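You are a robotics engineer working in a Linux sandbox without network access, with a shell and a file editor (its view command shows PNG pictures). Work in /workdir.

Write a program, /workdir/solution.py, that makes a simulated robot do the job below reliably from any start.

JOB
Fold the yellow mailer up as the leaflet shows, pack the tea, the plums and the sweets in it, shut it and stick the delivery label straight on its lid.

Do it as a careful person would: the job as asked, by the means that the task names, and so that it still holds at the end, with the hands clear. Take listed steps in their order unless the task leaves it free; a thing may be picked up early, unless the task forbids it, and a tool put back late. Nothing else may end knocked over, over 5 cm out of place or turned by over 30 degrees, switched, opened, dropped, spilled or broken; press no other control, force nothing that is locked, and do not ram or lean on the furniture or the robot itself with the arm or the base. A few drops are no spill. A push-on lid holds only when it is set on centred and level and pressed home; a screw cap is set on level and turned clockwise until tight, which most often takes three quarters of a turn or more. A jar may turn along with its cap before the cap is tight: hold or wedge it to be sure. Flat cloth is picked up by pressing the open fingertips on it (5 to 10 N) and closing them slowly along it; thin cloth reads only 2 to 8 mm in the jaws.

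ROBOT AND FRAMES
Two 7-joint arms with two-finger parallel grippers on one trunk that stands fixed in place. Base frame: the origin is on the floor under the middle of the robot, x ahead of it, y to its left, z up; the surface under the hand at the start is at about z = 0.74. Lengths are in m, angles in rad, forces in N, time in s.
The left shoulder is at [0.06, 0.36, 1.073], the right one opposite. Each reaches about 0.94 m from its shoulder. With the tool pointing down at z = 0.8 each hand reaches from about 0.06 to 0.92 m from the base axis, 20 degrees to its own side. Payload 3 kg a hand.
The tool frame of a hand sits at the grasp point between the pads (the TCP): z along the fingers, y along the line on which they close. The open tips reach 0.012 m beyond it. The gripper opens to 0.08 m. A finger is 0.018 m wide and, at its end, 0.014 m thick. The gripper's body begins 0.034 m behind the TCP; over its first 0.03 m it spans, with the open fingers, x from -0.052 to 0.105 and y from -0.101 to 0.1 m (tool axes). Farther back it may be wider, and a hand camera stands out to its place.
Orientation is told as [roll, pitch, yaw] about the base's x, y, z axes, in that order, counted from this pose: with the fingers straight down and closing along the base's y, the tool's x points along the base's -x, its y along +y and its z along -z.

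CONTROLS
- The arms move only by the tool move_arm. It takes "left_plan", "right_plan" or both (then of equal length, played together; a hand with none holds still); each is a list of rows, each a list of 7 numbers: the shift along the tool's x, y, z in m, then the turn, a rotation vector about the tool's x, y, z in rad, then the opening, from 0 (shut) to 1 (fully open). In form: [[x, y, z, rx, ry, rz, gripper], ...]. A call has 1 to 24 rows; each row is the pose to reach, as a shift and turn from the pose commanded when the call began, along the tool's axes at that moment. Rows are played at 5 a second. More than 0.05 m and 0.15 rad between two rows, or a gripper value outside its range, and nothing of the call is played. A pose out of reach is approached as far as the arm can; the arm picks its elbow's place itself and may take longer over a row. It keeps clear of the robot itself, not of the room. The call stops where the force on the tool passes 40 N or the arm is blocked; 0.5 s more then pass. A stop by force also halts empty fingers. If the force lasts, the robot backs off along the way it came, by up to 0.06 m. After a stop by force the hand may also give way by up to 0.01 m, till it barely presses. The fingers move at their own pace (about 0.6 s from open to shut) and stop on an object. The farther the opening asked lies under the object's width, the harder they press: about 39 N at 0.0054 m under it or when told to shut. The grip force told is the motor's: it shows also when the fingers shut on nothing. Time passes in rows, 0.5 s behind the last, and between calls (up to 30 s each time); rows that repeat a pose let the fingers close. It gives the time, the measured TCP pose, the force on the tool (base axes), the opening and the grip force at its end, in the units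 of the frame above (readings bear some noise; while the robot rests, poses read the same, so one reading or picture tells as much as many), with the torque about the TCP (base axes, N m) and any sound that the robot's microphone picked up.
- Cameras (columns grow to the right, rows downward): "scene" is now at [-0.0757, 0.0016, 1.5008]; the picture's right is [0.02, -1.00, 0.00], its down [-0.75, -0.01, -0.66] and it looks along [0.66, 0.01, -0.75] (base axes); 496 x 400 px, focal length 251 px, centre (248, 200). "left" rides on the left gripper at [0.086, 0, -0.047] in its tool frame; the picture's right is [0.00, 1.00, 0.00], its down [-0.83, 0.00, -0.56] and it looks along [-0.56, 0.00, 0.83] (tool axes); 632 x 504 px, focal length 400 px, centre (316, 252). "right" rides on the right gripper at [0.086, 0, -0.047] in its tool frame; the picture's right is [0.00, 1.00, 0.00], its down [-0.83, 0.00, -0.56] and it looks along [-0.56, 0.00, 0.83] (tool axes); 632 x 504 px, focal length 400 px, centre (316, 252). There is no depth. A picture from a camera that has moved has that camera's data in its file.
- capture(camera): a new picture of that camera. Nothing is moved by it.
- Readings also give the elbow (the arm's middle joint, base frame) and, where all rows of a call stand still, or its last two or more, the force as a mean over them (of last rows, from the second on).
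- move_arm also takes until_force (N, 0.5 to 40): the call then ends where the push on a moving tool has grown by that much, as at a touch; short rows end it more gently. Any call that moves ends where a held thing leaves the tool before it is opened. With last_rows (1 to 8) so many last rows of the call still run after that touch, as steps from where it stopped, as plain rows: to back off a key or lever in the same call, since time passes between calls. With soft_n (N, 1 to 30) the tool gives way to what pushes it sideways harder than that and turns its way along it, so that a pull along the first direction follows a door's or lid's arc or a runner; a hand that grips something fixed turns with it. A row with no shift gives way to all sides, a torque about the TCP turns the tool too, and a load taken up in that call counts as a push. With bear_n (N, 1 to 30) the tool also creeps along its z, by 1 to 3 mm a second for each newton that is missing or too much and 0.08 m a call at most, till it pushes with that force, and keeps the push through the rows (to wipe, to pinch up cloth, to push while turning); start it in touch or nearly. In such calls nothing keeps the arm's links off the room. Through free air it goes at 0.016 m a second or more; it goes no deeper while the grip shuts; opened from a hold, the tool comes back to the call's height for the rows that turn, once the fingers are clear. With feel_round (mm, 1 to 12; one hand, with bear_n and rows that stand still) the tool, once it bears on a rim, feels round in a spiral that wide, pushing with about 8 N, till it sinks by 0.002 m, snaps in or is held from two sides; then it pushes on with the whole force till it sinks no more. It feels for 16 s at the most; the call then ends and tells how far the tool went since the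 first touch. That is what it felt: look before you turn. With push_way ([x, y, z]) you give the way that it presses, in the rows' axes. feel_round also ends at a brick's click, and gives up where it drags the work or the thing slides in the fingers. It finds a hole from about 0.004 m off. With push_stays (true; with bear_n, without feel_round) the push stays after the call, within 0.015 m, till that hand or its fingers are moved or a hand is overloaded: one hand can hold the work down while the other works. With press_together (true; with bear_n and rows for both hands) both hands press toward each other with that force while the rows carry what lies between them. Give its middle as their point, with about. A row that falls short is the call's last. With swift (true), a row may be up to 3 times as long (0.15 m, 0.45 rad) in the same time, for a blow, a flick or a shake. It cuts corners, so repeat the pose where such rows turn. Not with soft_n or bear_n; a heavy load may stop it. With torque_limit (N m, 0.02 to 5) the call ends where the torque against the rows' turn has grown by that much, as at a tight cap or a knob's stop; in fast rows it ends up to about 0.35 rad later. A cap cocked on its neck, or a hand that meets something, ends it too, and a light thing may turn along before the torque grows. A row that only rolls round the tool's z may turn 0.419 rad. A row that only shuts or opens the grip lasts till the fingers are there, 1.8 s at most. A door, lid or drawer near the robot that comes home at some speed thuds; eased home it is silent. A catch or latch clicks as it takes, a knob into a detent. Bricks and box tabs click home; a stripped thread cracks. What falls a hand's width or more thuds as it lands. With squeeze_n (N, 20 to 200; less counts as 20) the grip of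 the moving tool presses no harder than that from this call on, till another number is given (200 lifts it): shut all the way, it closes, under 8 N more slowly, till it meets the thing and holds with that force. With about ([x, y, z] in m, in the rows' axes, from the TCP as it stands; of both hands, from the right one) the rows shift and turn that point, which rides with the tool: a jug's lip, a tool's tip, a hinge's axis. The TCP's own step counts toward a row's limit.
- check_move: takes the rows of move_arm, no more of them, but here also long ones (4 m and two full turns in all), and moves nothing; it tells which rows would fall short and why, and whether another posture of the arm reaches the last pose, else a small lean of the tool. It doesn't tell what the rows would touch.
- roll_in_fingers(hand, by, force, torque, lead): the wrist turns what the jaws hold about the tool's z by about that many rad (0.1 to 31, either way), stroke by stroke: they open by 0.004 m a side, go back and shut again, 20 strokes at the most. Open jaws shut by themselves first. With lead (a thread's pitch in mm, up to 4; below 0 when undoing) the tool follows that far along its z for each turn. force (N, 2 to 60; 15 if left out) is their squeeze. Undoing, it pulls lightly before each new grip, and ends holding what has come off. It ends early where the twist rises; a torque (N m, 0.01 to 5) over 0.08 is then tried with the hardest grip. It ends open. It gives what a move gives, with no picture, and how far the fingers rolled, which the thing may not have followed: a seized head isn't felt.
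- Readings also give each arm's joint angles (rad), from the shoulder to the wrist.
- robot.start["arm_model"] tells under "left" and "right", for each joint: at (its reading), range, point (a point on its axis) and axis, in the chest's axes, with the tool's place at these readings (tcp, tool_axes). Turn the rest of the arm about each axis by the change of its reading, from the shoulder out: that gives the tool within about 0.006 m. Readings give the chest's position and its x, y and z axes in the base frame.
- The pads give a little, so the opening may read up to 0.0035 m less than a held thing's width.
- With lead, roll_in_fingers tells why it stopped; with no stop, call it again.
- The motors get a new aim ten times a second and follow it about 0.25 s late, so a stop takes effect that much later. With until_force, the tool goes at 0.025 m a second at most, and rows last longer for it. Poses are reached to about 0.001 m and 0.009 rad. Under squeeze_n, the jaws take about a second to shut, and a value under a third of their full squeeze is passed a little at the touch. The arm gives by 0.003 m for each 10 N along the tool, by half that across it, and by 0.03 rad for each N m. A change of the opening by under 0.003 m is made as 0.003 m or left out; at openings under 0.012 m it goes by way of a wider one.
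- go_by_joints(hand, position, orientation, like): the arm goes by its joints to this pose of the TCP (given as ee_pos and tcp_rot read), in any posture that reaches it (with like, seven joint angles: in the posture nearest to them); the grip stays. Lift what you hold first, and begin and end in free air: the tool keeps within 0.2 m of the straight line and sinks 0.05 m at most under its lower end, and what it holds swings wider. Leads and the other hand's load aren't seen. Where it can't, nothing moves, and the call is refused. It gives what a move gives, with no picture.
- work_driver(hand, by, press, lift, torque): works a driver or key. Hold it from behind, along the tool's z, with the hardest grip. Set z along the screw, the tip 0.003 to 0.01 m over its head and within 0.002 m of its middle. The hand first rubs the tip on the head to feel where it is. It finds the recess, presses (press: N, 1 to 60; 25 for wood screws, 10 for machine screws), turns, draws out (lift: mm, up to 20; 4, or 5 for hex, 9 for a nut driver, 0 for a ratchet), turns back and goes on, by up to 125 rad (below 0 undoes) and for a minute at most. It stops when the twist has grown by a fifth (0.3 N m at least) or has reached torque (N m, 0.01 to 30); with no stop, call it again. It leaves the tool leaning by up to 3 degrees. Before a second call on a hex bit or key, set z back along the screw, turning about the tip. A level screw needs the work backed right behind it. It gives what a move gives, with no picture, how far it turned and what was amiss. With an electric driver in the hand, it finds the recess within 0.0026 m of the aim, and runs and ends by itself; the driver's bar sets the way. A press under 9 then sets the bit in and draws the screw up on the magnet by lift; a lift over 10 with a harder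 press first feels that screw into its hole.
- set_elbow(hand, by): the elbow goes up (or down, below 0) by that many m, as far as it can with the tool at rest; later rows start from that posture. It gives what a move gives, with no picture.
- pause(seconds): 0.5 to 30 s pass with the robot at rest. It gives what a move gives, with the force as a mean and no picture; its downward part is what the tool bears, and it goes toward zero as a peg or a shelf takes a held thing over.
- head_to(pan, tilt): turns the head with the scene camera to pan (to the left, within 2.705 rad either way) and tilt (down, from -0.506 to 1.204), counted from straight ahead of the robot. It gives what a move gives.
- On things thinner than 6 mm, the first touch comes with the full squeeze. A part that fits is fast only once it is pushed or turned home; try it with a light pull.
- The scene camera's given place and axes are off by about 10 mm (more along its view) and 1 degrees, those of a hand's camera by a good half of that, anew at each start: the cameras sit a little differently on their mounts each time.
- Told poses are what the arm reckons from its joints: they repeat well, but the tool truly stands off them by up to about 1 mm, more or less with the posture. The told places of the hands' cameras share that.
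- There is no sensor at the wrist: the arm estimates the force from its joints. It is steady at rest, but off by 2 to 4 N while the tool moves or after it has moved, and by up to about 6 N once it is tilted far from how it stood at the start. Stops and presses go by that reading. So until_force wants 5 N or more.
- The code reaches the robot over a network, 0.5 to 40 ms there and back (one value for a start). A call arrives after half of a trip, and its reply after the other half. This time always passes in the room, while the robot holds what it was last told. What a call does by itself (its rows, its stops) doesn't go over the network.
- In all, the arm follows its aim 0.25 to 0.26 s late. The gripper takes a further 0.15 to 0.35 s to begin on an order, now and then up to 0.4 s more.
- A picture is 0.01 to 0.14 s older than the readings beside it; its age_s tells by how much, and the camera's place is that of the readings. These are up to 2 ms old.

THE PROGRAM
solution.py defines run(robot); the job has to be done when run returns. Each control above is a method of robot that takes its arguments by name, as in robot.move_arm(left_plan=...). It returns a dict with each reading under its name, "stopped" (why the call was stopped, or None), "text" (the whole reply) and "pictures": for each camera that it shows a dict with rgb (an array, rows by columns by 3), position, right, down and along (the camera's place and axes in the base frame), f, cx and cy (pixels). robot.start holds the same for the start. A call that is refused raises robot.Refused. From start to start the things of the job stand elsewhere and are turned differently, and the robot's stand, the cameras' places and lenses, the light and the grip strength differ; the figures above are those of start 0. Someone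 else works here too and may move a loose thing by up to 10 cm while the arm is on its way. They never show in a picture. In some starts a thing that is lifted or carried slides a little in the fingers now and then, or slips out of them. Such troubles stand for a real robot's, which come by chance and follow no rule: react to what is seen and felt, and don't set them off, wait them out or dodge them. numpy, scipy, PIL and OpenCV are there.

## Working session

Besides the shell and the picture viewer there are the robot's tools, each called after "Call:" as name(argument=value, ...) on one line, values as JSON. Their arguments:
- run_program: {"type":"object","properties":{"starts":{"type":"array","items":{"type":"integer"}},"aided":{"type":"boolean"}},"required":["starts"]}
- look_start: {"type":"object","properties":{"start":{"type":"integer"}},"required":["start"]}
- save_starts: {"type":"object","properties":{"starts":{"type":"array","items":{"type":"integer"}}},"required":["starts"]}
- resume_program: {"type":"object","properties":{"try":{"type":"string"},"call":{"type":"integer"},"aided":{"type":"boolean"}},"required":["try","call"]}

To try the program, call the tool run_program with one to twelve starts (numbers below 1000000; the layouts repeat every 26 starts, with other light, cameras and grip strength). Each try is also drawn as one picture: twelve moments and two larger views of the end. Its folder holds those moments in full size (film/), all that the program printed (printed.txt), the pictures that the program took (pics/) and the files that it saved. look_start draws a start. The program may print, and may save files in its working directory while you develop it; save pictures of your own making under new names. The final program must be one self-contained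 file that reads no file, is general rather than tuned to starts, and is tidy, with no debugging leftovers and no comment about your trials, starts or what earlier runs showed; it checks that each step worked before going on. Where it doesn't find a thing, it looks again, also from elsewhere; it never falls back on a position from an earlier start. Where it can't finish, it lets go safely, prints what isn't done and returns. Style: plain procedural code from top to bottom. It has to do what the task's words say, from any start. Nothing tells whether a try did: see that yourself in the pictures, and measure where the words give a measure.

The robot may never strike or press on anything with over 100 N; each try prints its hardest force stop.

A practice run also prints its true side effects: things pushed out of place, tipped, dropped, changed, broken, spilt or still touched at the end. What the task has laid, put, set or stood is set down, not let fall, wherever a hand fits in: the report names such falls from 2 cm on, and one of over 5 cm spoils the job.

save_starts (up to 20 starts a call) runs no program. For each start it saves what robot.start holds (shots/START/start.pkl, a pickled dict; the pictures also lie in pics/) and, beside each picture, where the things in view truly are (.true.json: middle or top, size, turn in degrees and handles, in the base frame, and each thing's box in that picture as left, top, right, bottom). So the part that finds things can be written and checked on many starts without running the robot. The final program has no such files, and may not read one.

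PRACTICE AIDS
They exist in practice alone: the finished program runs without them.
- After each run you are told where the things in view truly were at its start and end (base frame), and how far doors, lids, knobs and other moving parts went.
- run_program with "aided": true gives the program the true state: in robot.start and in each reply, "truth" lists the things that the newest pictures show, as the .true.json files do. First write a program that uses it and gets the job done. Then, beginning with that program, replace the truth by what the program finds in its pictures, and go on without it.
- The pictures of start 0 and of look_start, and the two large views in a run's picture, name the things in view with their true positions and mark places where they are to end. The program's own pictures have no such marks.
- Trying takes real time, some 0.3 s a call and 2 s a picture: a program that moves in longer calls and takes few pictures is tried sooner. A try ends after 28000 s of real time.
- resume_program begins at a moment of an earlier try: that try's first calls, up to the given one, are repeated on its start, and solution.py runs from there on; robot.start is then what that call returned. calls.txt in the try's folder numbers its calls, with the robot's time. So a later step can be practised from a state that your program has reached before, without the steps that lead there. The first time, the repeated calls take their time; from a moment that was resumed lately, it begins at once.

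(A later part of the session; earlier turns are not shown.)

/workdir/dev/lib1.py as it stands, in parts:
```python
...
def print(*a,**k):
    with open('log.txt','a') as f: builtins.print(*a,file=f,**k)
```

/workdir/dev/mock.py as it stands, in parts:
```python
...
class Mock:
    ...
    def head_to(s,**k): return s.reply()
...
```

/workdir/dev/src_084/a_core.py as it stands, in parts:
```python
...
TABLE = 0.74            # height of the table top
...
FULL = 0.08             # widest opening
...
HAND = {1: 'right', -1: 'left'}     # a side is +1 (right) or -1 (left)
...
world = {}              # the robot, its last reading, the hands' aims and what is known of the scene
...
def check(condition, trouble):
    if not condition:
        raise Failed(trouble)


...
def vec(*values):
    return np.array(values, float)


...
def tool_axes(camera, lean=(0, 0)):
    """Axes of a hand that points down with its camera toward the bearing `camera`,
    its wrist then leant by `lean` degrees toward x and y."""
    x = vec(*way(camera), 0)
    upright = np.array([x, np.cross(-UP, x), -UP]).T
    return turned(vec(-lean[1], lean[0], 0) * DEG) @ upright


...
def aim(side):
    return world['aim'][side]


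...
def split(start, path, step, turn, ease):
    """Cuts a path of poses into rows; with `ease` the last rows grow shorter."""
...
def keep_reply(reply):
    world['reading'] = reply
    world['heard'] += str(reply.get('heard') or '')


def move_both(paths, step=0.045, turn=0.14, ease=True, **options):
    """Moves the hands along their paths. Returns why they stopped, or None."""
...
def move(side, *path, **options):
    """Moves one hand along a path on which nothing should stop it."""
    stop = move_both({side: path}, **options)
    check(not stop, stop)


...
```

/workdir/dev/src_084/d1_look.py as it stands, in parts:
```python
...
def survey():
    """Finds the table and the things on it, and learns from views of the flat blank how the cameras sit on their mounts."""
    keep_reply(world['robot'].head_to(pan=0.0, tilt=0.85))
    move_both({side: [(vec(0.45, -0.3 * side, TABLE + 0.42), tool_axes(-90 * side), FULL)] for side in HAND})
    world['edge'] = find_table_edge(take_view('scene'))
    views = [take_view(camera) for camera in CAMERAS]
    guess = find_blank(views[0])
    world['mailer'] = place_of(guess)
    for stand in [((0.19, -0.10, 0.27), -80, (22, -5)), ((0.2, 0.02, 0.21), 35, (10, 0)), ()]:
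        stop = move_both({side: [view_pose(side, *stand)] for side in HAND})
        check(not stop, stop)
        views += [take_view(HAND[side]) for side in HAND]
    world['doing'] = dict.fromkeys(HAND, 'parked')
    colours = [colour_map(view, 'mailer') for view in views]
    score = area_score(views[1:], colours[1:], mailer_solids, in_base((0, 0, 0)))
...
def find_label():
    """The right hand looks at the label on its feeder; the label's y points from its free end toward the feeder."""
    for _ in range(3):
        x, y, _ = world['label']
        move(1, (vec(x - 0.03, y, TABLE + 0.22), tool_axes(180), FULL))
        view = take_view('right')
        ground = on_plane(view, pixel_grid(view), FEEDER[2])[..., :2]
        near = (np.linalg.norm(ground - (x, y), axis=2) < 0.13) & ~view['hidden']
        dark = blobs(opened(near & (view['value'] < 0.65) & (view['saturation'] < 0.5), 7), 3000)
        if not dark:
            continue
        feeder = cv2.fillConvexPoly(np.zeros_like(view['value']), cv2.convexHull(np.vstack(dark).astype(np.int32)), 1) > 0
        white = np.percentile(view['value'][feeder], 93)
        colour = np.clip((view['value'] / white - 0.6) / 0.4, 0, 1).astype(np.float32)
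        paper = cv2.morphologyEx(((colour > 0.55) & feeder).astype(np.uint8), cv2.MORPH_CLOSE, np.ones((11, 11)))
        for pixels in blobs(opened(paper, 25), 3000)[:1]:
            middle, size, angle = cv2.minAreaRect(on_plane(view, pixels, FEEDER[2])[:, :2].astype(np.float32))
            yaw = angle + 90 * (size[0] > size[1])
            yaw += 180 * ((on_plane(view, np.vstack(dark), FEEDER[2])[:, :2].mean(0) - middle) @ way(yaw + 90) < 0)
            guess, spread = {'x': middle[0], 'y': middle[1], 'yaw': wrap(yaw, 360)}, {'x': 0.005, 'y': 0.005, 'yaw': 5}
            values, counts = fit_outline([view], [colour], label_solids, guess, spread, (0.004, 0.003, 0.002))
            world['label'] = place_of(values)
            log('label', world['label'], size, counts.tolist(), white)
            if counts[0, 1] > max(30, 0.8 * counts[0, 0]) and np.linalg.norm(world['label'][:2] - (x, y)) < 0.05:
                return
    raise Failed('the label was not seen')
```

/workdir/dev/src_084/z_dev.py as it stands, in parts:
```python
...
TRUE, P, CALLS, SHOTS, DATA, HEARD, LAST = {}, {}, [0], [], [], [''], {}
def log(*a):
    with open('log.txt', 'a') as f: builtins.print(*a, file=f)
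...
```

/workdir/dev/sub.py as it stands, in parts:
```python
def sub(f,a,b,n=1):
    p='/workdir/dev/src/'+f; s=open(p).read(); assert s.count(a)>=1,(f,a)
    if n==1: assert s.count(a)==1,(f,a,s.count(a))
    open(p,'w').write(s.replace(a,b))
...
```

```bash
cd /workdir && sed -n 1300,1640p solution.py
```

```text
    for push in firmness + vec(0, 0.0008, 0.0016, -0.001, 0.002):
        if 'click' in world['heard']:
            break
        move(side, straddle(middle, 0.0205, 0.018), step=0.002)
        set_width(side, 0, squeeze_n=60)
        middle = spot_now(side)[0]
        set_width(side, 0.02)
        move(side, straddle(middle + push, 0.0195), step=0.002)
        press(middle + push, 33)
    if 'click' in world['heard']:
        move(side, straddle(middle, 0.02), step=0.002)
        press(middle, 32)
    move(side, straddle(middle, 0.022, 0.024), straddle(middle, 0.03, 0.024), straddle(middle, 0.09, 0.024), step=0.01)
    check('click' in world['heard'], 'the tabs did not click home')


def fold_side_wall(side):
    """For the first side wall the other hand holds the front and back walls upright; for the second the front wall will do."""
    folds, stage, wall = world['folds'], world['side walls'], [(name, side) for name in ('outer', 'inner', 'top')]
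    second = stage[-side] == 'latched'
    if world['doing'][-side] != 'parked' or world['doing'][side] != 'parked':
        park_both()
        look()
    if stage[side] == 'creased' and folds['outer', side] < 37:
        stage[side] = 'flat'
    if stage[side] == 'flat' or (stage[side] == 'creased' and second):
        prepare_to_lean(side)
        pinch_front_wall(-side, 88 if second else 72, 0.069 if second else 0.06)
    if stage[side] == 'flat':
        raise_side_wall(side, 0.0995 if second else 0.2275)
        if not second:
            let_go(-side)
            park(-side)
            folds['front'] = 72
        park(side)
        look(*wall[:2], held=second)
        check(folds[wall[0]] > 30 and folds[wall[1]] > 25, 'the side flap did not stay up')
        stage[side] = 'creased'
    if stage[side] == 'creased':
        if not second:
            prepare_to_lean(side)
            draw_walls_upright(-side)
        roll_side_wall(side)
        seat_tabs(side, 0.0105 if second else 0.0095)
        stage[side] = 'latched'
        if second:
            let_go(-side, 0.03)
        park_both()
    folds.update(dict.fromkeys(['front', 'back', ('front ear', side), ('back ear', side), *wall], 89))
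    look(wall[0])
    if folds['outer', side] < 80:
        stage[side], folds['top', side] = 'creased', 45
        raise Failed('the side wall sprang open')


# ---------------------------------------------------------------- packing
# The left hand handles the cartons.

FLOOR = 0.003           # the top of the mailer's base
BITE = 0.007            # so much of a carton's height is gripped, which keeps the palm over the walls
BERTHS = {'tea': -0.039, 'plums': 0.041, 'sweets': 0.002}
SPREAD = 0.012          # the shut fingers go this far to each side to widen the middle berth
WING_GAP = 0.075        # beyond this x a carton may lie under a wing of the lid


def at_height(pose, height, width=None):
    """A pose with the finger tips that high over the table."""
    return shifted(pose, UP * (TABLE + TIP + height - pose[0][2]), width)


def round_the_lid(pose):
    """The pose, moved far enough to the left for the hand to pass the lid."""
    x, y, z = in_mailer(pose[0])
    return in_base((min(x, -0.29) if world['folds']['back'] > 45 else x, y, z)), pose[1], pose[2]


def seek_carton(name):
    """Looks for a carton from two places high over the table."""
    for x, aside in [(0.42, 0.3), (0.52, 0.1)]:
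        high = vec(x, min(world['mailer'][1] + aside, 0.5), TABLE + 0.42), tool_axes(180, (15, 0)), FULL
        move(-1, at_height(aim(-1), 0.36), high)
        place = find_carton(name, [take_view('scene'), take_view('left')])
        if place is not None:
            world['cartons'][name] = place
            return
    raise Failed('the %s was not seen' % name)


def carton_grip(name, place, bearing):
    """The open fingers round a carton. Near the shoulder the wrist has to lean away from it."""
    width, _, height = CARTONS[name]
    outward = place[:2] - SHOULDERS[-1]
    lean = np.interp(np.linalg.norm(outward), [0.21, 0.31], [22, 0])
    axes = tool_axes(bearing, lean * unit(outward))
    tips = vec(*place[:2] + 0.006 * way(bearing), TABLE + height - BITE - width / 2 * abs(axes[2, 1]))
    return tips - TIP * axes[:, 2], axes, width + 0.016


def pull_from_mailer(name):
    """Drags a carton that lies too near the side wall for a grip outward, under the finger tips."""
    x, y, _ = in_mailer(vec(*world['cartons'][name][:2], TABLE))
    if world['side walls'][-1] != 'latched' or not (-0.205 < x < -0.1 and abs(y) < 0.12):
        return

    def tips(out, height):
        return pose_at(-1, (out, y, height), tool_axes(180, (45, 0)), 0, (-0.009, 0, TIP))

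    move(-1, round_the_lid(at_height(aim(-1), 0.15)), tips(0.24, 0.12), tips(0.008 - x, 0.075))
    resync(-1)
    check(feel(-1, tips(0.008 - x, 0.01), step=0.0012), 'the %s was not felt' % name)
    height = spot_now(-1, (-0.009, 0, TIP))[2] - 0.001
    move(-1, tips(0.26, height), step=0.006)
    move(-1, tips(0.26, 0.13), in_tray(-0.27, 0.13, FULL))
    world['cartons'][name][:2] = in_base((-0.252, y, 0))[:2]


def stand_over(name):
    """Lowers the open hand toward a carton and looks at it again at each stage. Returns the pose that grips it."""
    bearing = 135
    for _ in range(8):
        pull_from_mailer(name)
        place, (position, axes, _) = world['cartons'][name], aim(-1)
        bearing += wrap(place[2] / DEG + 90 - bearing, 180)
        grip = carton_grip(name, place, bearing)
        off, height = np.linalg.norm((position - grip[0])[:2]), position[2] - grip[0][2]
        over = off < 0.015 and height < 0.08 and np.linalg.norm(turn_of(grip[1] @ axes.T)) < 0.3
        if over and height < 0.03:
            return grip
        hover = shifted(grip, UP * (0.025 if over else 0.07), FULL)
        if height > 0.08:
            move(-1, round_the_lid(at_height(hover, max(0.13, height))), round_the_lid(at_height(hover, 0.13)), hover)
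        else:
            move(-1, shifted(aim(-1), UP * max(hover[0][2] - position[2], 0)), hover)
        place = find_carton(name, [take_view('left')])
        if place is None:
            move(-1, round_the_lid(at_height(hover, 0.13)))
            seek_carton(name)
        else:
            world['cartons'][name] = place
    raise Failed('the %s could not be made out' % name)


def carry(*path, **options):
    move(-1, *path, **options)
    check(reading(-1, 'opening') > 0.015, 'the carton slipped out of the fingers')


def pick_carton(name):
    """Lifts a carton off the table. Returns the pose in which it was gripped."""
    grip = stand_over(name)
    move(-1, shifted(grip, UP * 0.018))
    resync(-1)
    check(not feel(-1, grip, force=8, step=0.004), 'the fingers met something beside the %s' % name)
    set_width(-1, 0, squeeze_n=20)
    check(0.015 < reading(-1, 'opening') < CARTONS[name][0] + 0.007, 'the %s was not gripped' % name)
    carry(shifted(aim(-1), UP * 0.01), at_height(aim(-1), 0.052), step=0.02)
    return grip


def set_aside(name, grip, zones):
    """Carries the held carton to the nearest bare spot outside the zones and sets it down."""
    def distance_to(points):
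        return np.linalg.norm(world['bare'][:, None] - np.reshape(points, (-1, 2)), axis=2).min(1)

    place, radius = world['cartons'][name], distance_to(SHOULDERS[-1])
    others = [world['cartons'][other][:2] for other in CARTONS if other != name]
    spare = np.min([room_outside(zones, world['bare']) - 0.07, distance_to(others) - 0.115, radius - 0.34, 0.75 - radius,
                    distance_to(world['leaflet']) - 0.15, distance_to(world['label'][:2]) - 0.25, 0.63 - world['bare'][:, 1]], 0)
    spot = world['bare'][(distance_to(place[:2]) - 30 * np.minimum(spare, 0)).argmin()]
    down = shifted(grip, (*spot - place[:2], 0), 0)
    carry(at_height(down, 0.052), shifted(down, UP * 0.015), step=0.03)
    feel(-1, shifted(down, -UP * 0.002), step=0.0015)
    world['cartons'][name] = vec(*spot, place[2])
    let_go(-1, CARTONS[name][0] + 0.012)
    park(-1)


def clear_way(places):
    """Moves the cartons that lie on the blank's way, or where the hands will work, to bare spots."""
    zones = [(np.vstack([places, route(world['edge place'], world['wing place'])]), BLANK),
             (world['wing place'], wing_zones(world['wing hand'])[0]),
             (route(world['wing place'], world['work place']), TRAY), (world['work place'], LOW_WORK)]
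    for name in CARTONS:
        if room_outside(zones, world['cartons'][name][:2]) < 0.05:
            set_aside(name, pick_carton(name), zones)


def in_tray(x, height, width, y=-0.002):
    """The finger tips across the tray; higher up they keep farther from the lid."""
    return pose_at(-1, (-x, np.interp(height, [0.088, 0.095], [y, -0.025]), height), tool_axes(-90), width)


def tops_in_tray():
    """Looks down into the tray. Returns, for each carton that lies in it, the points of its top in the mailer's frame."""
    move(-1, in_tray(0, 0.12, FULL))
    view = take_view('left')
    inside = painted(view, [placed(block((0.18, 0.1, 0), 0.025), world['mailer'])]) & ~view['hidden']
    lit = inside & (view['value'] > 0.55 * np.median(view['value'][inside]))
    tops = {}
    for name, (_, _, height) in CARTONS.items():
        patches = cv2.morphologyEx(opened((colour_map(view, name) > 0.55) & lit, 3), cv2.MORPH_CLOSE, np.ones((11, 11)))
        for pixels in blobs(opened(patches, 15), 0.05 * inside.sum())[:1]:
            tops[name] = in_mailer(on_plane(view, pixels, FLOOR + height))
    return tops


def offset_in_fingers(name):
    """How far the middle of the held carton lies beyond the finger tips, by where its near end is seen."""
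    _, length, height = CARTONS[name]
    view, tips = take_view('left'), spot_now(-1)
    for pixels in blobs(opened((colour_map(view, name) > 0.55) & ~view['hidden'], 7), 3000)[:1]:
        return np.percentile(in_mailer(on_plane(view, pixels, tips[2] + BITE - height))[:, 1], 0.3) + length / 2 - tips[1]
    return 0.006


def lower_into_tray(name):
    """Carries the held carton over its berth, allows for how it has slid in the fingers, and sets it down."""
    width, _, height = CARTONS[name]
    x, low = BERTHS[name], FLOOR + (CARTONS['tea'][2] + 0.002 if name == 'sweets' else height - BITE)
    beside = at_height(in_tray(-0.27, 0.096, 0), 0.052)
    carry(round_the_lid(aim(-1)), beside, in_tray(-0.22, 0.096, 0), in_tray(x, 0.096, 0), step=0.04)
    resync(-1)
    y = np.clip(0.003 - offset_in_fingers(name), -0.022, 0.002)
    carry(in_tray(x, 0.088, 0, y), in_tray(x, low + 0.016, 0, y), step=0.012)
    feel(-1, in_tray(x, low - 0.001, 0, y), step=0.0015)
    set_width(-1, width + 0.005)
    move(-1, shifted(aim(-1), UP * 0.012), in_tray(x, 0.088, width + 0.005, y), in_tray(x, 0.11, width + 0.005), step=0.02)


def into_tray(x):
    """The way of the shut fingers from over the tray to just over the cartons."""
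    return [in_tray(x, height, 0, 0.002) for height in (0.12, 0.096, 0.088, 0.05)]


def spread_cartons():
    """Eases the first two cartons apart with the backs of the fingers."""
    x = BERTHS['sweets']
    move(-1, *into_tray(x), step=0.02)
    if not feel(-1, in_tray(x, 0.02, 0, 0.002), force=8, step=0.003):
        move_both({-1: [in_tray(x + SPREAD * sign, 0.02, 0, 0.002) for sign in (-1, -1, 1, 1, 0)]}, step=0.0025, ease=False)
    move(-1, *into_tray(x)[::-1], step=0.02)


def pack_carton(name):
    """Puts a carton in its berth; one that had to be gripped at a slant is first set down where it can be gripped upright."""
    beside = in_tray(-0.27, 0.13, FULL)
    if world['failures']:
        move(-1, beside)
    if not (world['failures'] and name in tops_in_tray()):
        if world['failures']:
            move(-1, beside)
        grip = pick_carton(name)
        if grip[1][2, 2] > -np.cos(3 * DEG):
            set_aside(name, grip, [(world['mailer'], LOW_WORK)])
            pick_carton(name)
        lower_into_tray(name)
        check(name in tops_in_tray(), 'the %s is not in the mailer' % name)
    if name == 'plums':
        spread_cartons()
    move(-1, beside)


def draw_carton_in(middle, by):
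    """Drags a carton along the tray under the finger tips."""
    x = np.clip(middle, -0.056, 0.056)
    move(-1, *into_tray(x), step=0.02)
    check(feel(-1, in_tray(x, 0.012, 0, 0.002), step=0.0012), 'the carton was not felt')
    move(-1, in_tray(x + by, spot_now(-1)[2] - 0.001, 0, 0.002), step=0.002)
    move(-1, *into_tray(x + by)[::-1], step=0.02)


def clear_side_walls():
    """Sees that all cartons are in the tray, and draws those inward that lie where a wing of the lid will come down."""
    move(-1, in_tray(-0.27, 0.13, FULL))
    for _ in range(4):
        tops = tops_in_tray()
        check(len(tops) == len(CARTONS), 'not all cartons are seen in the mailer')
        reach, middle = max((np.percentile(abs(top[:, 0]), 99), np.median(top[:, 0])) for top in tops.values())
        if reach < WING_GAP:
            break
        draw_carton_in(middle, np.sign(middle) * (WING_GAP - 0.006 - reach))
    move(-1, in_tray(-0.27, 0.13, FULL))
    park(-1)
    look()
    check(reach < WING_GAP + 0.007, 'a carton lies in the way of the lid')


# ---------------------------------------------------------------- shutting

def ridge_pose(side, x, height):
    """A level hand with the lower edges of its finger tips at `x` and `height`."""
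    return pose_at(side, (x, -0.012, height), tool_axes(180, (85, 0)), 0.06, (-0.009, 0, TIP))


def hold_ridge(side):
    """Bears on the top of a finished side wall, clear of the lid."""
    if world['doing'][side] == 'holding the ridge':
        return
    park_both()
    move(side, half_level(side, 0.06), ridge_pose(side, 0.14, 0.125), ridge_pose(side, 0.115, 0.085))
    resync(side)
    move(side, ridge_pose(side, 0.11, 0.073), ridge_pose(side, 0.0935, 0.071), step=0.012)
    check(feel(side, ridge_pose(side, 0.0935, 0.055), step=0.001), 'the side wall was not felt')
    bear_down(side, 24, 'holding the ridge')
    look()


def wing_pose(side, wing):
    """A level hand whose front finger has carried the lid wing round to `wing`; the rear finger backs the lid at the end."""
    lid = np.interp(wing, [-20, 0, 20, 50, 90], [0, 3, 10, 8, 0])
    axes, shift = panel_places({'back': 89, 'lid': lid, ('wing', 1): wing})['wing', 1]
    point = axes @ vec(0.0875 + np.interp(wing, [110, 160], [0.04, 0.034]), 0.168, 0) + shift
    width = max(0.0625 - point[1] + np.interp(wing, [110, 150], [0.012, 0]), 0.04 * (wing < 110))
    return pose_at(side, point, tool_axes(180, (80, 0)), width,
                   (0, -width / 2 - 0.014 * np.clip(3 * way(wing)[0], 0, 1), TIP))


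def fold_wing(side):
    """Folds a wing round to the lid while the other hand holds the tray down."""
    hold_ridge(-side)
    path = [wing_pose(side, wing) for wing in [-20, *range(0, 161, 10), 165]]
    out = about_z(world['mailer'][2]) @ vec(side * 0.06, 0, 0)
    move(side, half_level(side, 0.04), shifted(path[0], out * 0.7 + UP * 0.03), shifted(path[0], out / 2))
    resync(side)
    move_in_stages(side, path + path[-1:], (5, 11), step=0.01)
    wait(2)
    move(side, *path[-2:7:-1], shifted(path[8], out), step=0.02)
    park(side)
    look('lid', ('wing', side), expected=(0, 94))
    check(world['folds']['wing', side] > 84, 'a wing of the lid sprang back')


def tuck_point(lid, tuck, radius, face=HALF_CARD):
    axes, shift = panel_places({'back': 89, 'lid': lid, 'tuck': tuck})['tuck']
    return axes @ vec(0.01, 0.230 + radius, face) + shift


def pinched_tuck(side, lid, tuck, width=0.0, radius=0.033):
    return pose_at(side, tuck_point(lid, tuck, radius), tool_axes(0, (0, 1 - lid - tuck)), width)
```

```bash
cd /workdir && sed -n 1640,1940p solution.py
```

```text
def crease_tuck(side):
    """Pinches the tuck flap from above and bends it forward."""
    if world['folds']['tuck'] > 30:
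        return
    hold_ridge(-side)
    above = pinched_tuck(side, 0, 0, 0.04, 0.12)
    move(side, shifted(aim(side), UP * (above[0] - aim(side)[0])), above, pinched_tuck(side, 0, 0, 0.04, 0.07))
    resync(side)
    move(side, pinched_tuck(side, 0, 0, 0.04), step=0.012)
    set_width(side, 0, squeeze_n=60)
    check(0.001 < reading(side, 'opening') < 0.008, 'the tuck flap was not gripped')
    move_in_stages(side, [pinched_tuck(side, -min(10, tuck / 3), tuck) for tuck in range(5, 81, 5)], (8,), ease=False)
    wait(3)
    move(side, *[pinched_tuck(side, lid, tuck) for lid, tuck in [(-7, 70), (-3, 56), (0, 42)]], ease=False)
    let_go(side, 0.04, 0.045)
    move(side, at_height(aim(side), 0.27))
    park(side)
    look('lid', 'tuck', expected=(0, 42))
    check(world['folds']['tuck'] > 30, 'the tuck flap sprang back')


def lid_point(lid, radius):
    axes, shift = panel_places({'back': 89, 'lid': lid})['lid']
    return axes @ vec(0.01, 0.118 + radius, 0) + shift


def tucking_pose(side, lid, tuck, radius):
    """The front pad lies on the outside of the tuck flap; the rear finger closes in on the lid as the corner sharpens."""
    front, rear = tuck_point(lid, tuck, radius, 0), lid_point(lid, 0.06)
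    chord = rear - front
    lean = np.interp(tuck, [60, 108], [-35, -np.arctan2(chord[2], chord[1]) / DEG])
    width = np.interp(tuck, [92, 108], [FULL, np.linalg.norm(chord)])
    return pose_at(side, front, tool_axes(0, (0, lean)), width, (0, width / 2, TIP))


def lid_pose(side, lid, radius, width, lean=0):
    """The rear finger's tip on the lid, `radius` from its hinge."""
    return pose_at(side, lid_point(lid, radius), tool_axes(0, (0, lean)), width, (0, -width / 2, TIP))


TUCKING = [(0, 20, 0.045), (0, 42, 0.045), (8, 58, 0.044), (16, 76, 0.042), (26, 92, 0.04), (38, 104, 0.036), (48, 112, 0.032),
           (58, 112, 0.029), (70, 110, 0.027)]


def tuck_lid_in(side):
    """Curls the tuck flap in while the lid comes down, and pushes the lid on till the flap is inside the front wall."""
    rest = world['folds']['lid']
    path = [tucking_pose(side, max(lid, rest * (rest > 15)), tuck, radius) for lid, tuck, radius in TUCKING]
    over = shifted(path[0], UP * 0.045)
    move(side, shifted(aim(side), UP * (over[0] - aim(side)[0])), over, path[0])
    resync(side)
    move_in_stages(side, path[1:], (2, 4, 6), step=0.007, ease=False)
    move(side, *[lid_pose(side, 71, 0.06, width, -9) for width in (0.055, 0.063, 0.071, FULL, FULL)], ease=False)
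    move(side, lid_pose(side, 80, 0.06, FULL, -8), lid_pose(side, 92, 0.06, FULL, -3), step=0.002, ease=False)
    move(side, shifted(aim(side), UP * 0.04), step=0.01)


def press_lid_home(side):
    """Presses the lid down near its front edge."""
    set_width(side, 0.012)
    move(side, lid_pose(side, 62, 0.085, 0.012))
    move(side, lid_pose(side, 70, 0.085, 0.012), lid_pose(side, 82, 0.085, 0.012), step=0.01)
    feel(side, lid_pose(side, 98, 0.085, 0.012), force=15, step=0.0012)
    wait(5)
    draw_back(side)


def shut_lid():
    """Brings the lid down with its wings and its tuck flap inside the walls."""
    folds = world['folds']
    if folds['lid'] < 65:
        hold_ridge(1)
        tuck_lid_in(-1)
    press_lid_home(-1)
    park_both()
    folds['tuck'] = 90
    look('lid', expected=(90,))
    check(folds['lid'] > 86, 'the lid did not stay shut')


# ---------------------------------------------------------------- the label
# The right hand handles the label. Its y runs from the end that is pinched to the far end.

LABEL_SPOT = (0.02, 0, 0)       # where the leaflet shows it on the lid
LABEL_CREEP = 0.002             # it moves this far toward its far end while it is pinned


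def label_pose(place, y, height, width=0.0, lean=35):
    """The hand leaning toward the near end of a label at `place`, with its tips `y` from the label's middle."""
    return pose_at(1, (0, y, height), tool_axes(0, (0, -lean)), width, place=place)


def can_follow(path):
    text = world['robot'].check_move(right_plan=plan_rows(aim(1), path[::len(path) // 8 + 1] + path[-1:]))['text']
    return 'fall short' not in text


def prepare_for(path, *preferred):
    """Goes high over a path, in a posture from which the wrist can follow it."""
    for posture in [*preferred, *[POSTURES[1][:4] + [wrist, 0.6, -1.5 - 0.8 * wrist] for wrist in (0, -2.3, 2.3)]]:
        with suppress(Failed):
            swing(1, at_height(path[0], 0.28), posture)
            if can_follow(path):
                return
    raise Failed('the label is out of reach')


def picking_path(place, lean):
    """The front pad carries the free end of the label upward; then the rear finger draws near."""
    def under(angle, gap, width):
        edge = vec(0, -0.0133, FEEDER[2]) + 0.0267 * vec(0, *way(180 - angle))
        tip = edge + 0.014 * vec(0, *way(lean - 90)) - gap * vec(0, *way(lean))
        return pose_at(1, tip, tool_axes(0, (0, -lean)), width, (0, width / 2, TIP), place)

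    wide, top = (0.014 * way(lean)[0] + 0.009) / way(lean)[1], 65 - lean
    start = under(0, 0.007, wide)
    rising = [under(angle, np.interp(angle, [0, 8], [0.001, -0.0005]), wide) for angle in np.linspace(0, top, 11)]
    closing = [under(top, -0.0005, width) for width in np.arange(0.022, wide - 0.003, 0.0035)[::-1]]
    return [shifted(start, -0.04 * start[1][:, 2]), start, *rising, *closing]


def is_on_feeder():
    view = take_view('right')
    patch = painted(view, [placed(block((0.04, 0.04, 0), FEEDER[2], 0.015), world['label'])]) & ~view['hidden']
    return np.percentile(view['value'][patch], 75) > 0.8


def take_label():
    """Lifts the free end of the label, pinches it and peels the label off its feeder. The more the hand can lean, the better."""
    find_label()
    place = world['label']
    prepare_for(picking_path(place, 17), RIGHT_ELBOW_IN)
    lean = next((lean for lean in (35, 28, 22) if can_follow(picking_path(place, lean + 4))), 17)
    path = picking_path(place, lean)
    move(1, path[0])
    resync(1)
    move(1, path[1], step=0.004)
    move(1, *path[2:13], step=0.001, ease=False)
    move(1, *path[12:], step=0.0007, ease=False)
    set_width(1, 0, squeeze_n=20)
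    peeling = [label_pose(place, y, FEEDER[2] + z, lean=lean) for y, z in [(-0.013, 0.032), (-0.005, 0.05), (0.006, 0.068)]]
    move(1, *peeling, step=0.005, ease=False)
    move(1, label_pose(place, -0.02, 0.22, lean=17), step=0.03)
    check(not is_on_feeder(), 'the label stayed on its feeder')
    world['label taken'] = True


def laying_path(place):
    """The far end of the label meets the lid, and the rest is rolled down till only the pinched end stands up."""
    stages = [(0.005, 0.075, 35), (0.004, 0.054, 35), (-0.007, 0.044, 35), (-0.0145, 0.032, 35), (-0.018, 0.021, 35),
              (-0.017, 0.013, 25), (-0.015, 0.0095, 10), (-0.0135, 0.0085, -6)]
    return [label_pose(place, y, LID_TOP + z, lean=lean) for y, z, lean in stages]


def peel_finger_off(place):
    """The rear finger pins the label to the lid while the front one, which sticks to the glue, draws away."""
    def opening(width, height, lean):
        return pose_at(1, (0, -0.0133, LID_TOP + height), tool_axes(0, (0, lean)), width, (0, width / 2, TIP), place)

    move(1, *[opening(width, 0.0095, 7) for width in (0.012, 0.018, 0.024, 0.03, 0.03)], ease=False)
    check(feel(1, opening(0.03, 0.003, 24), force=8, step=0.0004), 'the label was not felt')
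    position, axes, width = aim(1)
    widths = [*np.arange(width, FULL, 0.004), FULL, FULL]
    move(1, *[(position + axes[:, 1] * (wider - width) / 2, axes, wider) for wider in widths], ease=False)
    move(1, shifted(aim(1), UP * 0.03), step=0.008)


def lay_label():
    """Carries the label over the lid, square to the mailer, and lays it down."""
    place = vec(*in_base(vec(*LABEL_SPOT) - (0, LABEL_CREEP, 0))[:2], world['mailer'][2])
    path = laying_path(place)
    set_width(1, 0, squeeze_n=20)
    prepare_for(path)
    move(1, path[0], step=0.03)
    resync(1)
    move(1, *path[1:5], step=0.003, ease=False)
    move(1, *path[5:], step=0.003, turn=0.08, ease=False)
    peel_finger_off(place)


def label_on_lid():
    """The middle of the label in the mailer's frame and its slant in degrees, or None if it is not on the lid."""
    look()
    xs, ys = np.meshgrid(np.arange(-0.083, 0.083, 0.0005), np.arange(-0.051, 0.054, 0.0005))
    points = in_base(np.dstack([xs, ys, np.full_like(xs, LID_TOP)]))
    views = [take_view(camera) for camera in HAND.values()]
    paper = np.mean([sample(colour_map(view, 'mailer'), project(view, points)[0]) for view in views], 0) < 0.5
    for pixels in blobs(opened(paper, 21), 6000)[:1]:
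        middle, size, angle = cv2.minAreaRect((vec(xs.min(), ys.min()) + pixels * 0.0005).astype(np.float32))
        return vec(*middle, 0), wrap(angle + 90 * (size[0] > size[1]), 180)
    return None


def smooth_label(middle):
    """Presses the label on along its length."""
    def over(y, height):
        return pose_at(1, middle + (0, y, LID_TOP + height), tool_axes(-90), 0.022)

    move(1, over(0.026, 0.04))
    for y in (0.026, 0, -0.026):
        move(1, over(y, 0.02), over(y, 0.008), step=0.012)
        check(feel(1, over(y, -0.012), force=9, step=0.001), 'the lid was not felt')
        wait(1)
        move(1, over(y, 0.02), step=0.012)


def stick_label():
    """Takes the label, lays it on the lid, presses it on and sees that it lies straight."""
    if not world['label taken']:
        take_label()
    if not (world['failures'] and aim(1)[2] and label_on_lid()):
        lay_label()
        park(1)
    found = label_on_lid()
    check(found, 'the label is not on the lid')
    smooth_label(found[0])
    park(1)
    found = label_on_lid()
    check(found and abs(found[1]) < 5, 'the label does not lie straight on the lid')


# ---------------------------------------------------------------- the job

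TRIES = 5
TROUBLES = (Failed, ValueError, IndexError, cv2.error)      # the last three come of pictures in which nothing can be measured


def let_all_go():
    """Sets down what a hand carries, lets go of the card and takes both hands clear."""
    for side in sorted(HAND, key=lambda side: world['doing'][side] != 'moving'):
        if world['doing'][side] == 'parked':
            continue
        resync(side)
        if aim(side)[2] == 0:
            if reading(side, 'opening') > 0.015:
                feel(side, at_height(aim(side), 0), step=0.003)
            move_both({side: [shifted(aim(side), width=reading(side, 'opening') + 0.02)]})
        draw_back(side)
        park(side)


def attempt(step, *arguments, panels=()):
    """Does a step; when it fails, takes the hands clear, looks at how things stand and does it again."""
    for count in range(TRIES):
        try:
            if count:
                let_all_go()
                if step is not survey:
                    look(*panels)
            world['failures'] = count
            return step(*arguments)
        except TROUBLES as trouble:
            if count == TRIES - 1:
                raise
            print('Once more, as %s.' % trouble)


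def job():
    """The steps: what each does, its function and arguments, and the panels that it moves."""
    yield 'finding the things', survey, (), ()
    yield 'choosing where to work', choose_places, (), ()
    yield 'creasing the back wall', crease_back_wall, (), ('back', 'rock')
    yield 'raising the front wall', raise_front_wall, (), ('front', 'back', 'rock')
    yield 'raising the back wall', raise_back_wall, (), ('back', 'lid', 'rock')
    for side in (world['wing hand'], -world['wing hand']):
        yield 'folding the ears in', fold_ears, (side,), ('front', 'back', ('front ear', side), ('back ear', side))
    for side in HAND:
        yield 'folding the side walls', fold_side_wall, (side,), ('front', 'back', ('outer', side), ('inner', side))
    for name in CARTONS:
        yield 'packing the ' + name, pack_carton, (name,), ()
    yield 'making room for the wings of the lid', clear_side_walls, (), ()
    for side in HAND:
        yield 'folding the wings of the lid', fold_wing, (side,), ('lid', ('wing', side))
    yield 'folding the tuck flap', crease_tuck, (-1,), ('lid', 'tuck')
    yield 'shutting the lid', shut_lid, (), ('lid', 'tuck')
    yield 'sticking the label on', stick_label, (), ()


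def run(robot):
    """Does the steps in their order; where one can't be done, lets go and tells what is left."""
    world.update(robot=robot, reading=robot.start, heard='', doing=dict.fromkeys(HAND, 'moving'), edge=0.4, cartons={}, greys={},
                 mounts={camera: np.zeros(6) for camera in CAMERAS}, folds=dict.fromkeys([*PANELS, 'rock'], 0.0))
    world['aim'] = {side: measured(side) for side in HAND}
    world.update({'side walls': dict.fromkeys(HAND, 'flat'), 'label taken': False})
    for task, step, arguments, panels in job():
        try:
            attempt(step, *arguments, panels=panels)
        except (*TROUBLES, robot.Refused) as trouble:
            print('Not done: %s and all that follows it, as %s.' % (task, trouble))
            try:
                let_all_go()
            except (Failed, robot.Refused):
                print('The hands could not be taken clear.')
            return
    print('The mailer is folded, packed, shut and labelled.')
```

```bash
cd /workdir && cat > /tmp/seq.py <<'E'
import sys,re
for d in sys.argv[1:]:
    L=[l.split() for l in open(f'/workdir/runs/{d}/calls.txt')]
    out=[];prev=None
    s=''
    for l in L:
        c={'move_arm':'m','capture':'C','go_by_joints':'J','pause':'p','head_to':'h','check_move':'k'}.get(l[3],'?')
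        if c=='C' and prev!='C': s+=f' [{l[0]}:{float(l[1]):.0f}s]'
        s+=c; prev=c
    print(d); print(s)
E
python3 /tmp/seq.py 084_start805 084_start789 084_start800; ls runs/084_start805/pics | grep png | tr '\n' ' '
```

```text
084_start805
hm [3:4s]CCCCm [8:8s]CCm [11:12s]CCm [14:14s]CCm [17:17s]CmJm [21:24s]Cm [23:26s]CmmmmmmmmmJm [35:47s]Cm [37:49s]CmmmmmmmmmJmmmmmmmmJmJ [59:87s]CCCmmmmmmmmmpmmmJmmJ [79:131s]CCCmmmm [86:142s]CCmmmmmpmmJ [97:175s]CCmmmmmJm [106:191s]CCmmmmmmmJ [116:209s]CCmmmmmpmmJ [127:242s]CCmmJmmmm [136:255s]CCmmmmmmmJ [146:272s]CCmmmmmpmmmmmmpmmJ [164:306s]CCmmJmmmm [173:319s]CCmmmmmmmmmmmmmJ [189:351s]CCmmJ [194:356s]CCCmmmmmmmmmmmmmpmpmmmmmmJmJ [222:410s]CCCmmmmmmmmmmpmmmmmmmmmm [246:446s]CCmmmmmmmmmmmmmmmmmmmmmJmmJ [273:497s]CCCmmmmmmmmmmmmmpmpmmmmJ [297:545s]CCmmmmmmmmmmmmmmJmmJ [317:580s]CCCmmmmmmmmmmmmmmmmmmmmmmmmmmJmJ [349:635s]CCCm [353:638s]Cm [355:640s]Cmmmmmm [362:652s]Cmmmmm [368:661s]Cmm [371:666s]Cm [373:668s]Cmmmmm [379:677s]Cmmmmm [385:686s]Cmmmmmm [392:705s]Cm [394:707s]Cmmmmm [400:718s]Cmmmmm [406:728s]Cmmm [410:733s]CmmJ [414:740s]CCCmmmmm [422:753s]CCmmmmmpmmJ [433:778s]CCmmJmmmmm [443:798s]CCmmmmmpmmJ [454:823s]CCmmmmmpmmmmmJ [468:850s]CCmmmmmmmmmmmmpmmJmmJ [489:892s]CCCm [493:896s]CJkkmmmmmmmm [505:922s]CmJkmmmmmmmmJ [518:948s]CCCCCmmmpmmmpmmmpmmJ [538:979s]CCCCC
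084_start789
hm [3:4s]CCCCm [8:8s]CCm [11:11s]CCm [14:13s]CCm [17:17s]CmJm [21:25s]Cm [23:27s]CmmmmmmmmmJm [35:48s]Cm [37:50s]CmmmmmmmmmJm [49:69s]Cm [51:70s]Cm [53:72s]Cm [55:74s]CmmmmmmmmmJmmmmmmmmJmJ [77:112s]CCCmmmmmmmmmpmmmJmmJ [97:156s]CCCmmmm [104:167s]CCmmmmmpmmJ [115:199s]CCmmmmmJm [124:214s]CCmmmmmmmJ [134:228s]CCmmmmmpmmJ [145:262s]CCmmJmmmm [154:276s]CCmmmmmmmJ [164:292s]CCmmmmmmmmmmmmmJ [180:323s]CCmmJmmmm [189:336s]CCmmmmmpmmmmmmpmmJ [207:370s]CCmmJ [212:376s]CCCmmmmmmmmmmmmmpmpmmmmmmJmJ [240:430s]CCCmmmmmmmmmmpmmmmmmmmmm [264:466s]CCmmmmmmmmmmmmmmmmmmmmmmJmmJ [292:520s]CCCmmmmmmmmmmmmmpmpmmmmJ [316:567s]CCmmmmmmmmmmmmmmmmmmmmmmmJmJ [344:617s]CCCm [348:620s]Cm [350:622s]Cmmmmmm [357:634s]Cmmmmm [363:643s]Cmm [366:649s]Cm [368:650s]Cmmmmm [374:662s]Cmmmmm [380:671s]Cmmmmmm [387:690s]Cm [389:692s]Cmmmmmm [396:705s]Cmmmmm [402:714s]Cmmm [406:719s]CmmJ [410:726s]CCCmmmmm [418:739s]CCmmmmmpmmJ [429:763s]CCmmJmmmmm [439:783s]CCmmmmmpmmJ [450:808s]CCmmmmmpmmmmmJ [464:831s]CCmmmmmmmmmmmmpmmJmmJ [485:872s]CCCm [489:876s]CJkkmmmmmmmm [501:903s]CmJkmmmmmmmmJ [514:931s]CCCCCmmmpmmmpmmmpmmJ [534:962s]CCCCC
084_start800
hm [3:4s]CCCCm [8:9s]CCm [11:12s]CCm [14:14s]CCm [17:19s]CmJm [21:28s]Cm [23:29s]CmmmmmmmmmJm [35:53s]Cm [37:55s]CmmmmmmmmmJm [49:77s]Cm [51:78s]CmmmmmmmmmJmmmmmmmmJmJ [73:121s]CCCmmmmmmmmJmJ [87:145s]CCCmmmmmmmmJmJ [101:168s]CCCmmmmmmmmJmJ [115:190s]CCCmmmmmmmmJmJ [129:214s]CCCmmmmmmmmJmJ [143:237s]CCCmmmmmmmmmpmmmJmmJ [163:282s]CCCmmmm [170:293s]CCmmmmmpmmJ [181:325s]CCmmmmmmJmmJ [193:343s]CCCmmmm [200:354s]CCmmmmmJm [209:369s]CCmmmmmmmJ [219:383s]CCmmmmmpmmJ [230:416s]CCmmmmmmmmmmmmmJ [246:449s]CCmmJmmmm [255:462s]CCmmmmmpmmmmmmpmmJ [273:497s]CCmmJ [278:502s]CCCmmmmmmmmmmmmmpmpmmmmmmJmJ [306:556s]CCCmmmmmmmmmmpmmmmmmmmmm [330:592s]CCmmmmmmmmmmmmmmmmmmmmmJmmJ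 [357:645s]CCCmmmmmmmmmmmmmpmpmmmmJ [381:694s]CCmmmmmmmmmmmmmmmmmmmmmmmJmJ [409:746s]CCCm [413:750s]Cm [415:751s]Cmmmmm [421:762s]Cmmmmm [427:772s]Cmm [430:776s]Cm [432:778s]Cmmmmm [438:788s]Cmmmmm [444:798s]Cmmmmmm [451:816s]Cm [453:817s]Cmmmmm [459:827s]Cmmmmm [465:837s]Cmmm [469:842s]CmmJ [473:849s]CCCmmmmm [481:863s]CCmmmmmpmmJ [492:887s]CCmmJmmmmm [502:907s]CCmmmmmpmmJ [513:932s]CCmmmmmpmmmmmJ [527:956s]CCmmmmmmmmmmmmpmmJmmJ [548:998s]CCCm [552:1002s]CJkkmmmmmmmm [564:1028s]CmJkmmmmmmmmJ [577:1060s]CCCCCmmmpmmmpmmmpmmJ [597:1092s]CCCCC
000_left.png 000_right.png 000_scene.png 003_scene.png 004_scene.png 005_left.png 006_right.png 008_right.png 009_left.png 012_right.png 013_left.png 015_right.png 016_left.png 019_right.png 024_left.png 026_left.png 041_left.png 043_left.png 072_scene.png 073_right.png 074_left.png 098_scene.png 099_right.png 100_left.png 106_scene.png 107_right.png 119_scene.png 120_right.png 129_scene.png 130_left.png 140_scene.png 141_right.png 153_scene.png 154_right.png 163_scene.png 164_left.png 174_scene.png 175_right.png 194_scene.png 195_right.png 203_scene.png 204_left.png 220_scene.png 221_left.png 225_scene.png 226_right.png 227_left.png 255_scene.png 256_right.png 257_left.png 280_scene.png 281_right.png 309_scene.png 310_right.png 311_left.png 334_scene.png 335_left.png 355_scene.png 356_right.png 357_left.png 388_scene.png 389_right.png 390_left.png 392_left.png 394_left.png 401_left.png 407_left.png 410_left.png 412_left.png 419_left.png 425_left.png 433_left.png 435_left.png 441_left.png 447_left.png 451_left.png 455_scene.png 456_right.png 457_left.png 463_scene.png 464_right.png 474_scene.png 475_right.png 484_scene.png 485_left.png 495_scene.png 496_left.png 509_scene.png 510_left.png 530_scene.png 531_right.png 532_left.png 534_right.png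 546_right.png 560_scene.png 561_right.png 562_left.png 563_right.png 564_left.png 580_scene.png 581_right.png 582_left.png 583_right.png 584_left.png 
```

```bash
cd /workdir && cat dev/build.sh dev/sub.py dev/r7.py; cat dev/src/z_dev*.py | head -120; ls dev/src; tail -c 200 dev/src/b_model.py | cat -A | tail -3; head -3 dev/src/c_see.py
```

```text
#!/bin/bash
# usage: build.sh runfile
cd /workdir/dev/src; cat [a-y]*_*.py z_dev.py "../$1" > /workdir/solution.py; python3 -c "import ast;ast.parse(open('/workdir/solution.py').read())"
def sub(f,a,b,n=1):
    p='/workdir/dev/src/'+f; s=open(p).read(); assert s.count(a)>=1,(f,a)
    if n==1: assert s.count(a)==1,(f,a,s.count(a))
    open(p,'w').write(s.replace(a,b))
def between(f,a,b,new):
    p='/workdir/dev/src/'+f; s=open(p).read(); i=s.index(a); j=s.index(b,i) if b else len(s)
    open(p,'w').write(s[:i]+new+s[j:])
# ---------------------------------------------------------------- dev harness
import builtins, os, pickle, time, copy
np.set_printoptions(precision=4, suppress=True, linewidth=200)
SHORT = {'front wall': 'front', 'back wall': 'back', 'lid': 'lid', 'tuck flap': 'tuck'}
for _s, _h in HAND.items():
    for _a, _b in [('front ear', 'front ear'), ('back ear', 'back ear'), ('lid wing', 'wing'), ('outer wall', 'outer'), ('wall top', 'top'), ('inner wall', 'inner')]:
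        SHORT[_h + ' ' + _a] = (_b, _s)
TRUE, P, CALLS, SHOTS, DATA, HEARD, LAST = {}, {}, [0], [], [], [''], {}
def log(*a):
    with open('log.txt', 'a') as f: builtins.print(*a, file=f)
def nm(k): return k if isinstance(k, str) else 'LR'[k[1] > 0] + ''.join(w[0] if ' ' in k[0] else w[:3] for w in k[0].split())
def take_truth(r):
    for t in r.get('truth') or []:
        n = t['name'].replace('yellow mailer ', '')
        TRUE[SHORT.get(n, n)] = dict(t, call=CALLS[0])
def changes():
    out = []
    for k, t in TRUE.items():
        if 'now' in t and abs(t['now'] - LAST.get(k, 0)) > 1.5:
            out.append(f"{nm(k)}={t['now']:.0f}"); LAST[k] = t['now']
    t = TRUE.get('yellow mailer')
    if t and 'mailer' in world:
        d = in_mailer(t['centre']) * 1000
        out.insert(0, f"M[{d[0]:.0f},{d[1]:.0f},{wrap(t['yaw'] - world['mailer'][2] / DEG, 360):.0f}]t{t['tilt']}")
    return ' '.join(out)
def note(tag, side=None):
    if 'mailer' not in world: return
    r = world['reading']
    fs = ' '.join(f"{HAND[s][0]}{np.round(about_z(-world['mailer'][2]) @ reading(s, 'force')).astype(int).tolist()}w{reading(s, 'opening') * 1000:.1f}".replace(' ', '') for s in (-1, 1) if world['doing'][s] != 'parked')
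    if P.get('shots') or tag == 'at failure': world['robot'].capture(camera='scene')
    if tag.startswith('label') and 'delivery label' in TRUE:
        t = TRUE['delivery label']; fs += f" label{np.round(in_mailer(t['centre']) * 1000)} y{wrap(t['yaw'] - world['mailer'][2] / DEG, 360):.0f} t{t['tilt']} {t['foot_top_z']}"
    log(f"t{r['t']:.0f} c{CALLS[0]} {tag}: {changes()} | {fs} {HEARD[0]}"); HEARD[0] = ''
class Counting:
    def __init__(self, robot): self.r = robot; self.start = robot.start; self.Refused = robot.Refused
    def __getattr__(self, n):
        f = getattr(self.r, n)
        def g(**k):
            CALLS[0] += 1
            try: r = f(**k)
            except self.Refused as e:
                log('   REFUSED', CALLS[0], n, str(e)[:200]); raise
            take_truth(r); HEARD[0] += str(r.get('heard') or '')
            if n == 'capture':
                SHOTS.append(dict(camera=k['camera'], reading={a: b for a, b in world['reading'].items() if a not in ('pictures', 'truth', 'text')}, truth=r.get('truth'), call=CALLS[0]))
            if r.get('stopped') and 'until_force' not in k: log('   STOP', CALLS[0], r['stopped'][:110])
            for l in r.get('text', '').split('\n'):
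                if ('short' in l or 'out of reach' in l) and n not in ('capture', 'set_elbow', 'check_move'): log('   TEXT', CALLS[0], l[:200])
            return r
        return g
def dev_init(robot):
    world['robot'] = Counting(robot); take_truth(robot.start)
def record(kind, count, **more):
    DATA.append(dict(kind=kind, shots=list(range(len(SHOTS) - count, len(SHOTS))), true=copy.deepcopy(TRUE), call=CALLS[0], t=world['reading']['t'],
                     world=copy.deepcopy({k: v for k, v in world.items() if k not in ('robot', 'reading', 'bare')}), **more))
    pickle.dump((DATA, SHOTS), open('data.pkl', 'wb'))
def dev_look(views, panels, values, fit):
    record('look', len(views), panels=panels, values=values)
    t = TRUE.get('yellow mailer')
    if not t:
        log(f"t{world['reading']['t']:.0f} c{CALLS[0]} LOOK fit{fit:.2f} {values['x']:.3f} {values['y']:.3f} {values['yaw']:.1f}", ' '.join(f"{nm(k)}={values[k]:.0f}" for k in panels)); return values
    true = {k: TRUE[k]['now'] for k in world['folds'] if k in TRUE and 'now' in TRUE[k]}
    true['rock'] = t['tilt'] if t['tilt'] > 3 else 0
    back = 0.058 * (1 - np.cos(true['rock'] * DEG)) * way(t['yaw'] + 90)
    true.update(x=t['centre'][0] - back[0], y=t['centre'][1] - back[1], yaw=t['yaw'])
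    err = ' '.join(f"{nm(k)}={true.get(k, -1):.0f}{values[k] - true.get(k, 0):+.0f}" for k in world['folds'] if k in panels or abs(values[k] - true.get(k, values[k])) > 6)
    log(f"t{world['reading']['t']:.0f} c{CALLS[0]} LOOK{len(views)} fit{fit:.2f} at {true['x']:.3f} {true['y']:.3f} {true['yaw']:.0f} err[{(values['x'] - true['x']) * 1000:.1f},{(values['y'] - true['y']) * 1000:.1f},{wrap(values['yaw'] - true['yaw'], 360):.1f}] {err} || {changes().partition(' ')[2]}")
    if P.get('truth') and true.get('back', 0) > 5 and true.get('lid', 0) < 60:
        return {**values, **true}
    return values
def dev_survey():
    record('survey', len(SHOTS))
    log(f"t{world['reading']['t']:.0f} edge {world['edge']:.4f} mailer {world['mailer']} leaflet {world['leaflet'][[0, -1]].ravel()} bare {len(world['bare'])}")
    for n in CARTONS: dev_carton(n)
    t = TRUE.get('delivery label')
    if t: log('   label err', np.round((world['label'][:2] - t['centre'][:2]) * 1000, 1), round(wrap(world['label'][2] / DEG - t['yaw'], 360), 1))
def dev_carton(n):
    record('carton', 1, name=n)
    t, p = TRUE.get(n), world['cartons'][n]
    if t: log('   ', n, 'at', np.round(in_mailer(t['centre']) * 1000), 'tilt', t['tilt'], 'err', np.round((p[:2] - t['centre'][:2]) * 1000, 1), round(wrap(p[2] / DEG - t['yaw'], 180), 1))
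    else: log('   ', n, 'seen at', np.round(in_mailer(vec(*p[:2], TABLE)) * 1000), round(wrap((p[2] - world['mailer'][2]) / DEG, 180)))
def dev_packed():
    log('    tray', *[f"{n}{np.round(in_mailer(TRUE[n]['centre']) * 1000).astype(int).tolist()}" for n in CARTONS if n in TRUE and abs(in_mailer(TRUE[n]['centre'])[0]) < 0.12])
def dev_tab(side):
    if ('inner', side) not in TRUE: return ''
    o, t, i = (TRUE[k, side]['now'] for k in ('outer', 'top', 'inner'))
    x, z = vec(0.098, 0.0015) + 0.061 * way(o) + 0.007 * way(o + t) + 0.0615 * way(o + t + i)
    return '(%.1f %.1f %.1f tab %.1f %.1f)' % (o, t, i, x * 1000, z * 1000)
class Enough(Exception): pass
def dev_step(task):
    log(f"t{world['reading']['t']:.0f} c{CALLS[0]} DONE {task}")
    if P.get('last') == task: raise Enough()
_run = run
def run(robot):
    try: _run(robot)
    except Enough: pass
    except Exception:
        import traceback; log(traceback.format_exc()); raise
a_core.py
b_model.py
c_see.py
d1_look.py
d2_plan.py
e_fold.py
f_pack.py
g_shut.py
h_label.py
i_job.py
z_dev.py
e = block((0.15, 0.15, 0.15), -0.075)$
    forearm = np.vstack([cube + position - 0.26 * axes[:, 2], cube + reading(side, 'elbow')])$
    return [position + part @ axes.T for part in parts] + [forearm]$
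# ---------------------------------------------------------------- seeing
# A thing is a list of convex solids. Its place and its angles are found by fitting their outline to a colour map.
```

```bash
cd /workdir && cat > /tmp/e.py <<'E'
exec(open('/workdir/dev/sub.py').read())
sub('d1_look.py',"""    if world['doing'][side] == 'parked':
        return
    if world['doing'][side] != 'moving':""","""    if world['doing'][side] == 'parked' or 'mailer' not in world:
        return
    if world['doing'][side] != 'moving':""")
sub('d1_look.py','''learns from views of the flat blank how the cameras sit on their mounts."""
    keep_reply(world['robot'].head_to(pan=0.0, tilt=0.85))
    move_both({side: [(vec(0.45, -0.3 * side, TABLE + 0.42), tool_axes(-90 * side), FULL)] for side in HAND})
''','''learns from views of the flat blank how the cameras sit on their mounts.
    Each time that this has failed, the head turns and the hands stand elsewhere, so that they hide other parts of the table."""
    pan, ahead, aside = [(0, 0.45, 0.3), (0.1, 0.4, 0.42), (-0.1, 0.5, 0.2)][world['failures'] % 3]
    keep_reply(world['robot'].head_to(pan=float(pan), tilt=0.85))
    move_both({side: [(vec(ahead, -aside * side, TABLE + 0.42), tool_axes(-90 * side), FULL)] for side in HAND})
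''')
sub('d1_look.py',"""    for _ in range(3):
        x, y, _ = world['label']
        move(1, (vec(x - 0.03, y, TABLE + 0.22), tool_axes(180), FULL))
""","""    for back, height in [(0.03, 0.22), (0.03, 0.22), (0.06, 0.28), (0.01, 0.25)]:
        x, y, _ = world['label']
        move(1, (vec(x - back, y, TABLE + height), tool_axes(180), FULL))
""")
p='/workdir/dev/src/b_model.py'; s=open(p).read().rstrip('\n')+'\n\n\n'; open(p,'w').write(s)
E
python3 /tmp/e.py && cat > dev/r13.py <<'E'
# forced failures of the survey: the blank is not seen on the first tries, the label not in the first views
P.update(last='choosing where to work')
_find_blank, _take_view, _run13 = find_blank, take_view, run
STATE = {}
def find_blank(view):
    STATE['blank'] -= 1
    check(STATE['blank'] < 0, 'the mailer was not seen')
    return _find_blank(view)
def take_view(camera):
    import inspect
    view = _take_view(camera)
    if inspect.stack()[1].function == 'find_label':
        STATE['label'] -= 1
        if STATE['label'] >= 0: view['hidden'][:] = True
        log('   label view', STATE['label'], aim(1)[0])
    return view
def run(robot):
    k = int(abs(robot.start['left_ee_pos'][0] * 1e4 + robot.start['right_ee_pos'][1] * 1e4)) 
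    STATE.update(blank=[1, 2, 1, 2, 9][k % 5], label=2 + k % 2)
    log('forced', STATE)
    _run13(robot)
E
dev/build.sh r13.py; grep -n "dev_init\|dev_step" dev/src/i_job.py; cat dev/brief.sh
```

```text
66:    dev_init(robot)
70:            dev_step(task)
#!/bin/bash
# brief summary of the last (or given) run
cd /workdir; n=${1:-$(ls runs | cut -d_ -f1 | sort -n | tail -1)}
for d in runs/${n}_*; do echo "== $d $(grep -m1 '^plan' $d/log.txt | tr -s ' ' | cut -c5-)"; grep -E "FAILED|TEXT|REFUSED|STOP|Error|label seen|tray .*sweets" $d/log.txt | grep -v "left the tool" | cut -c1-${W:-150} | head -${N:-8}; grep DONE $d/log.txt | tail -1; done
```

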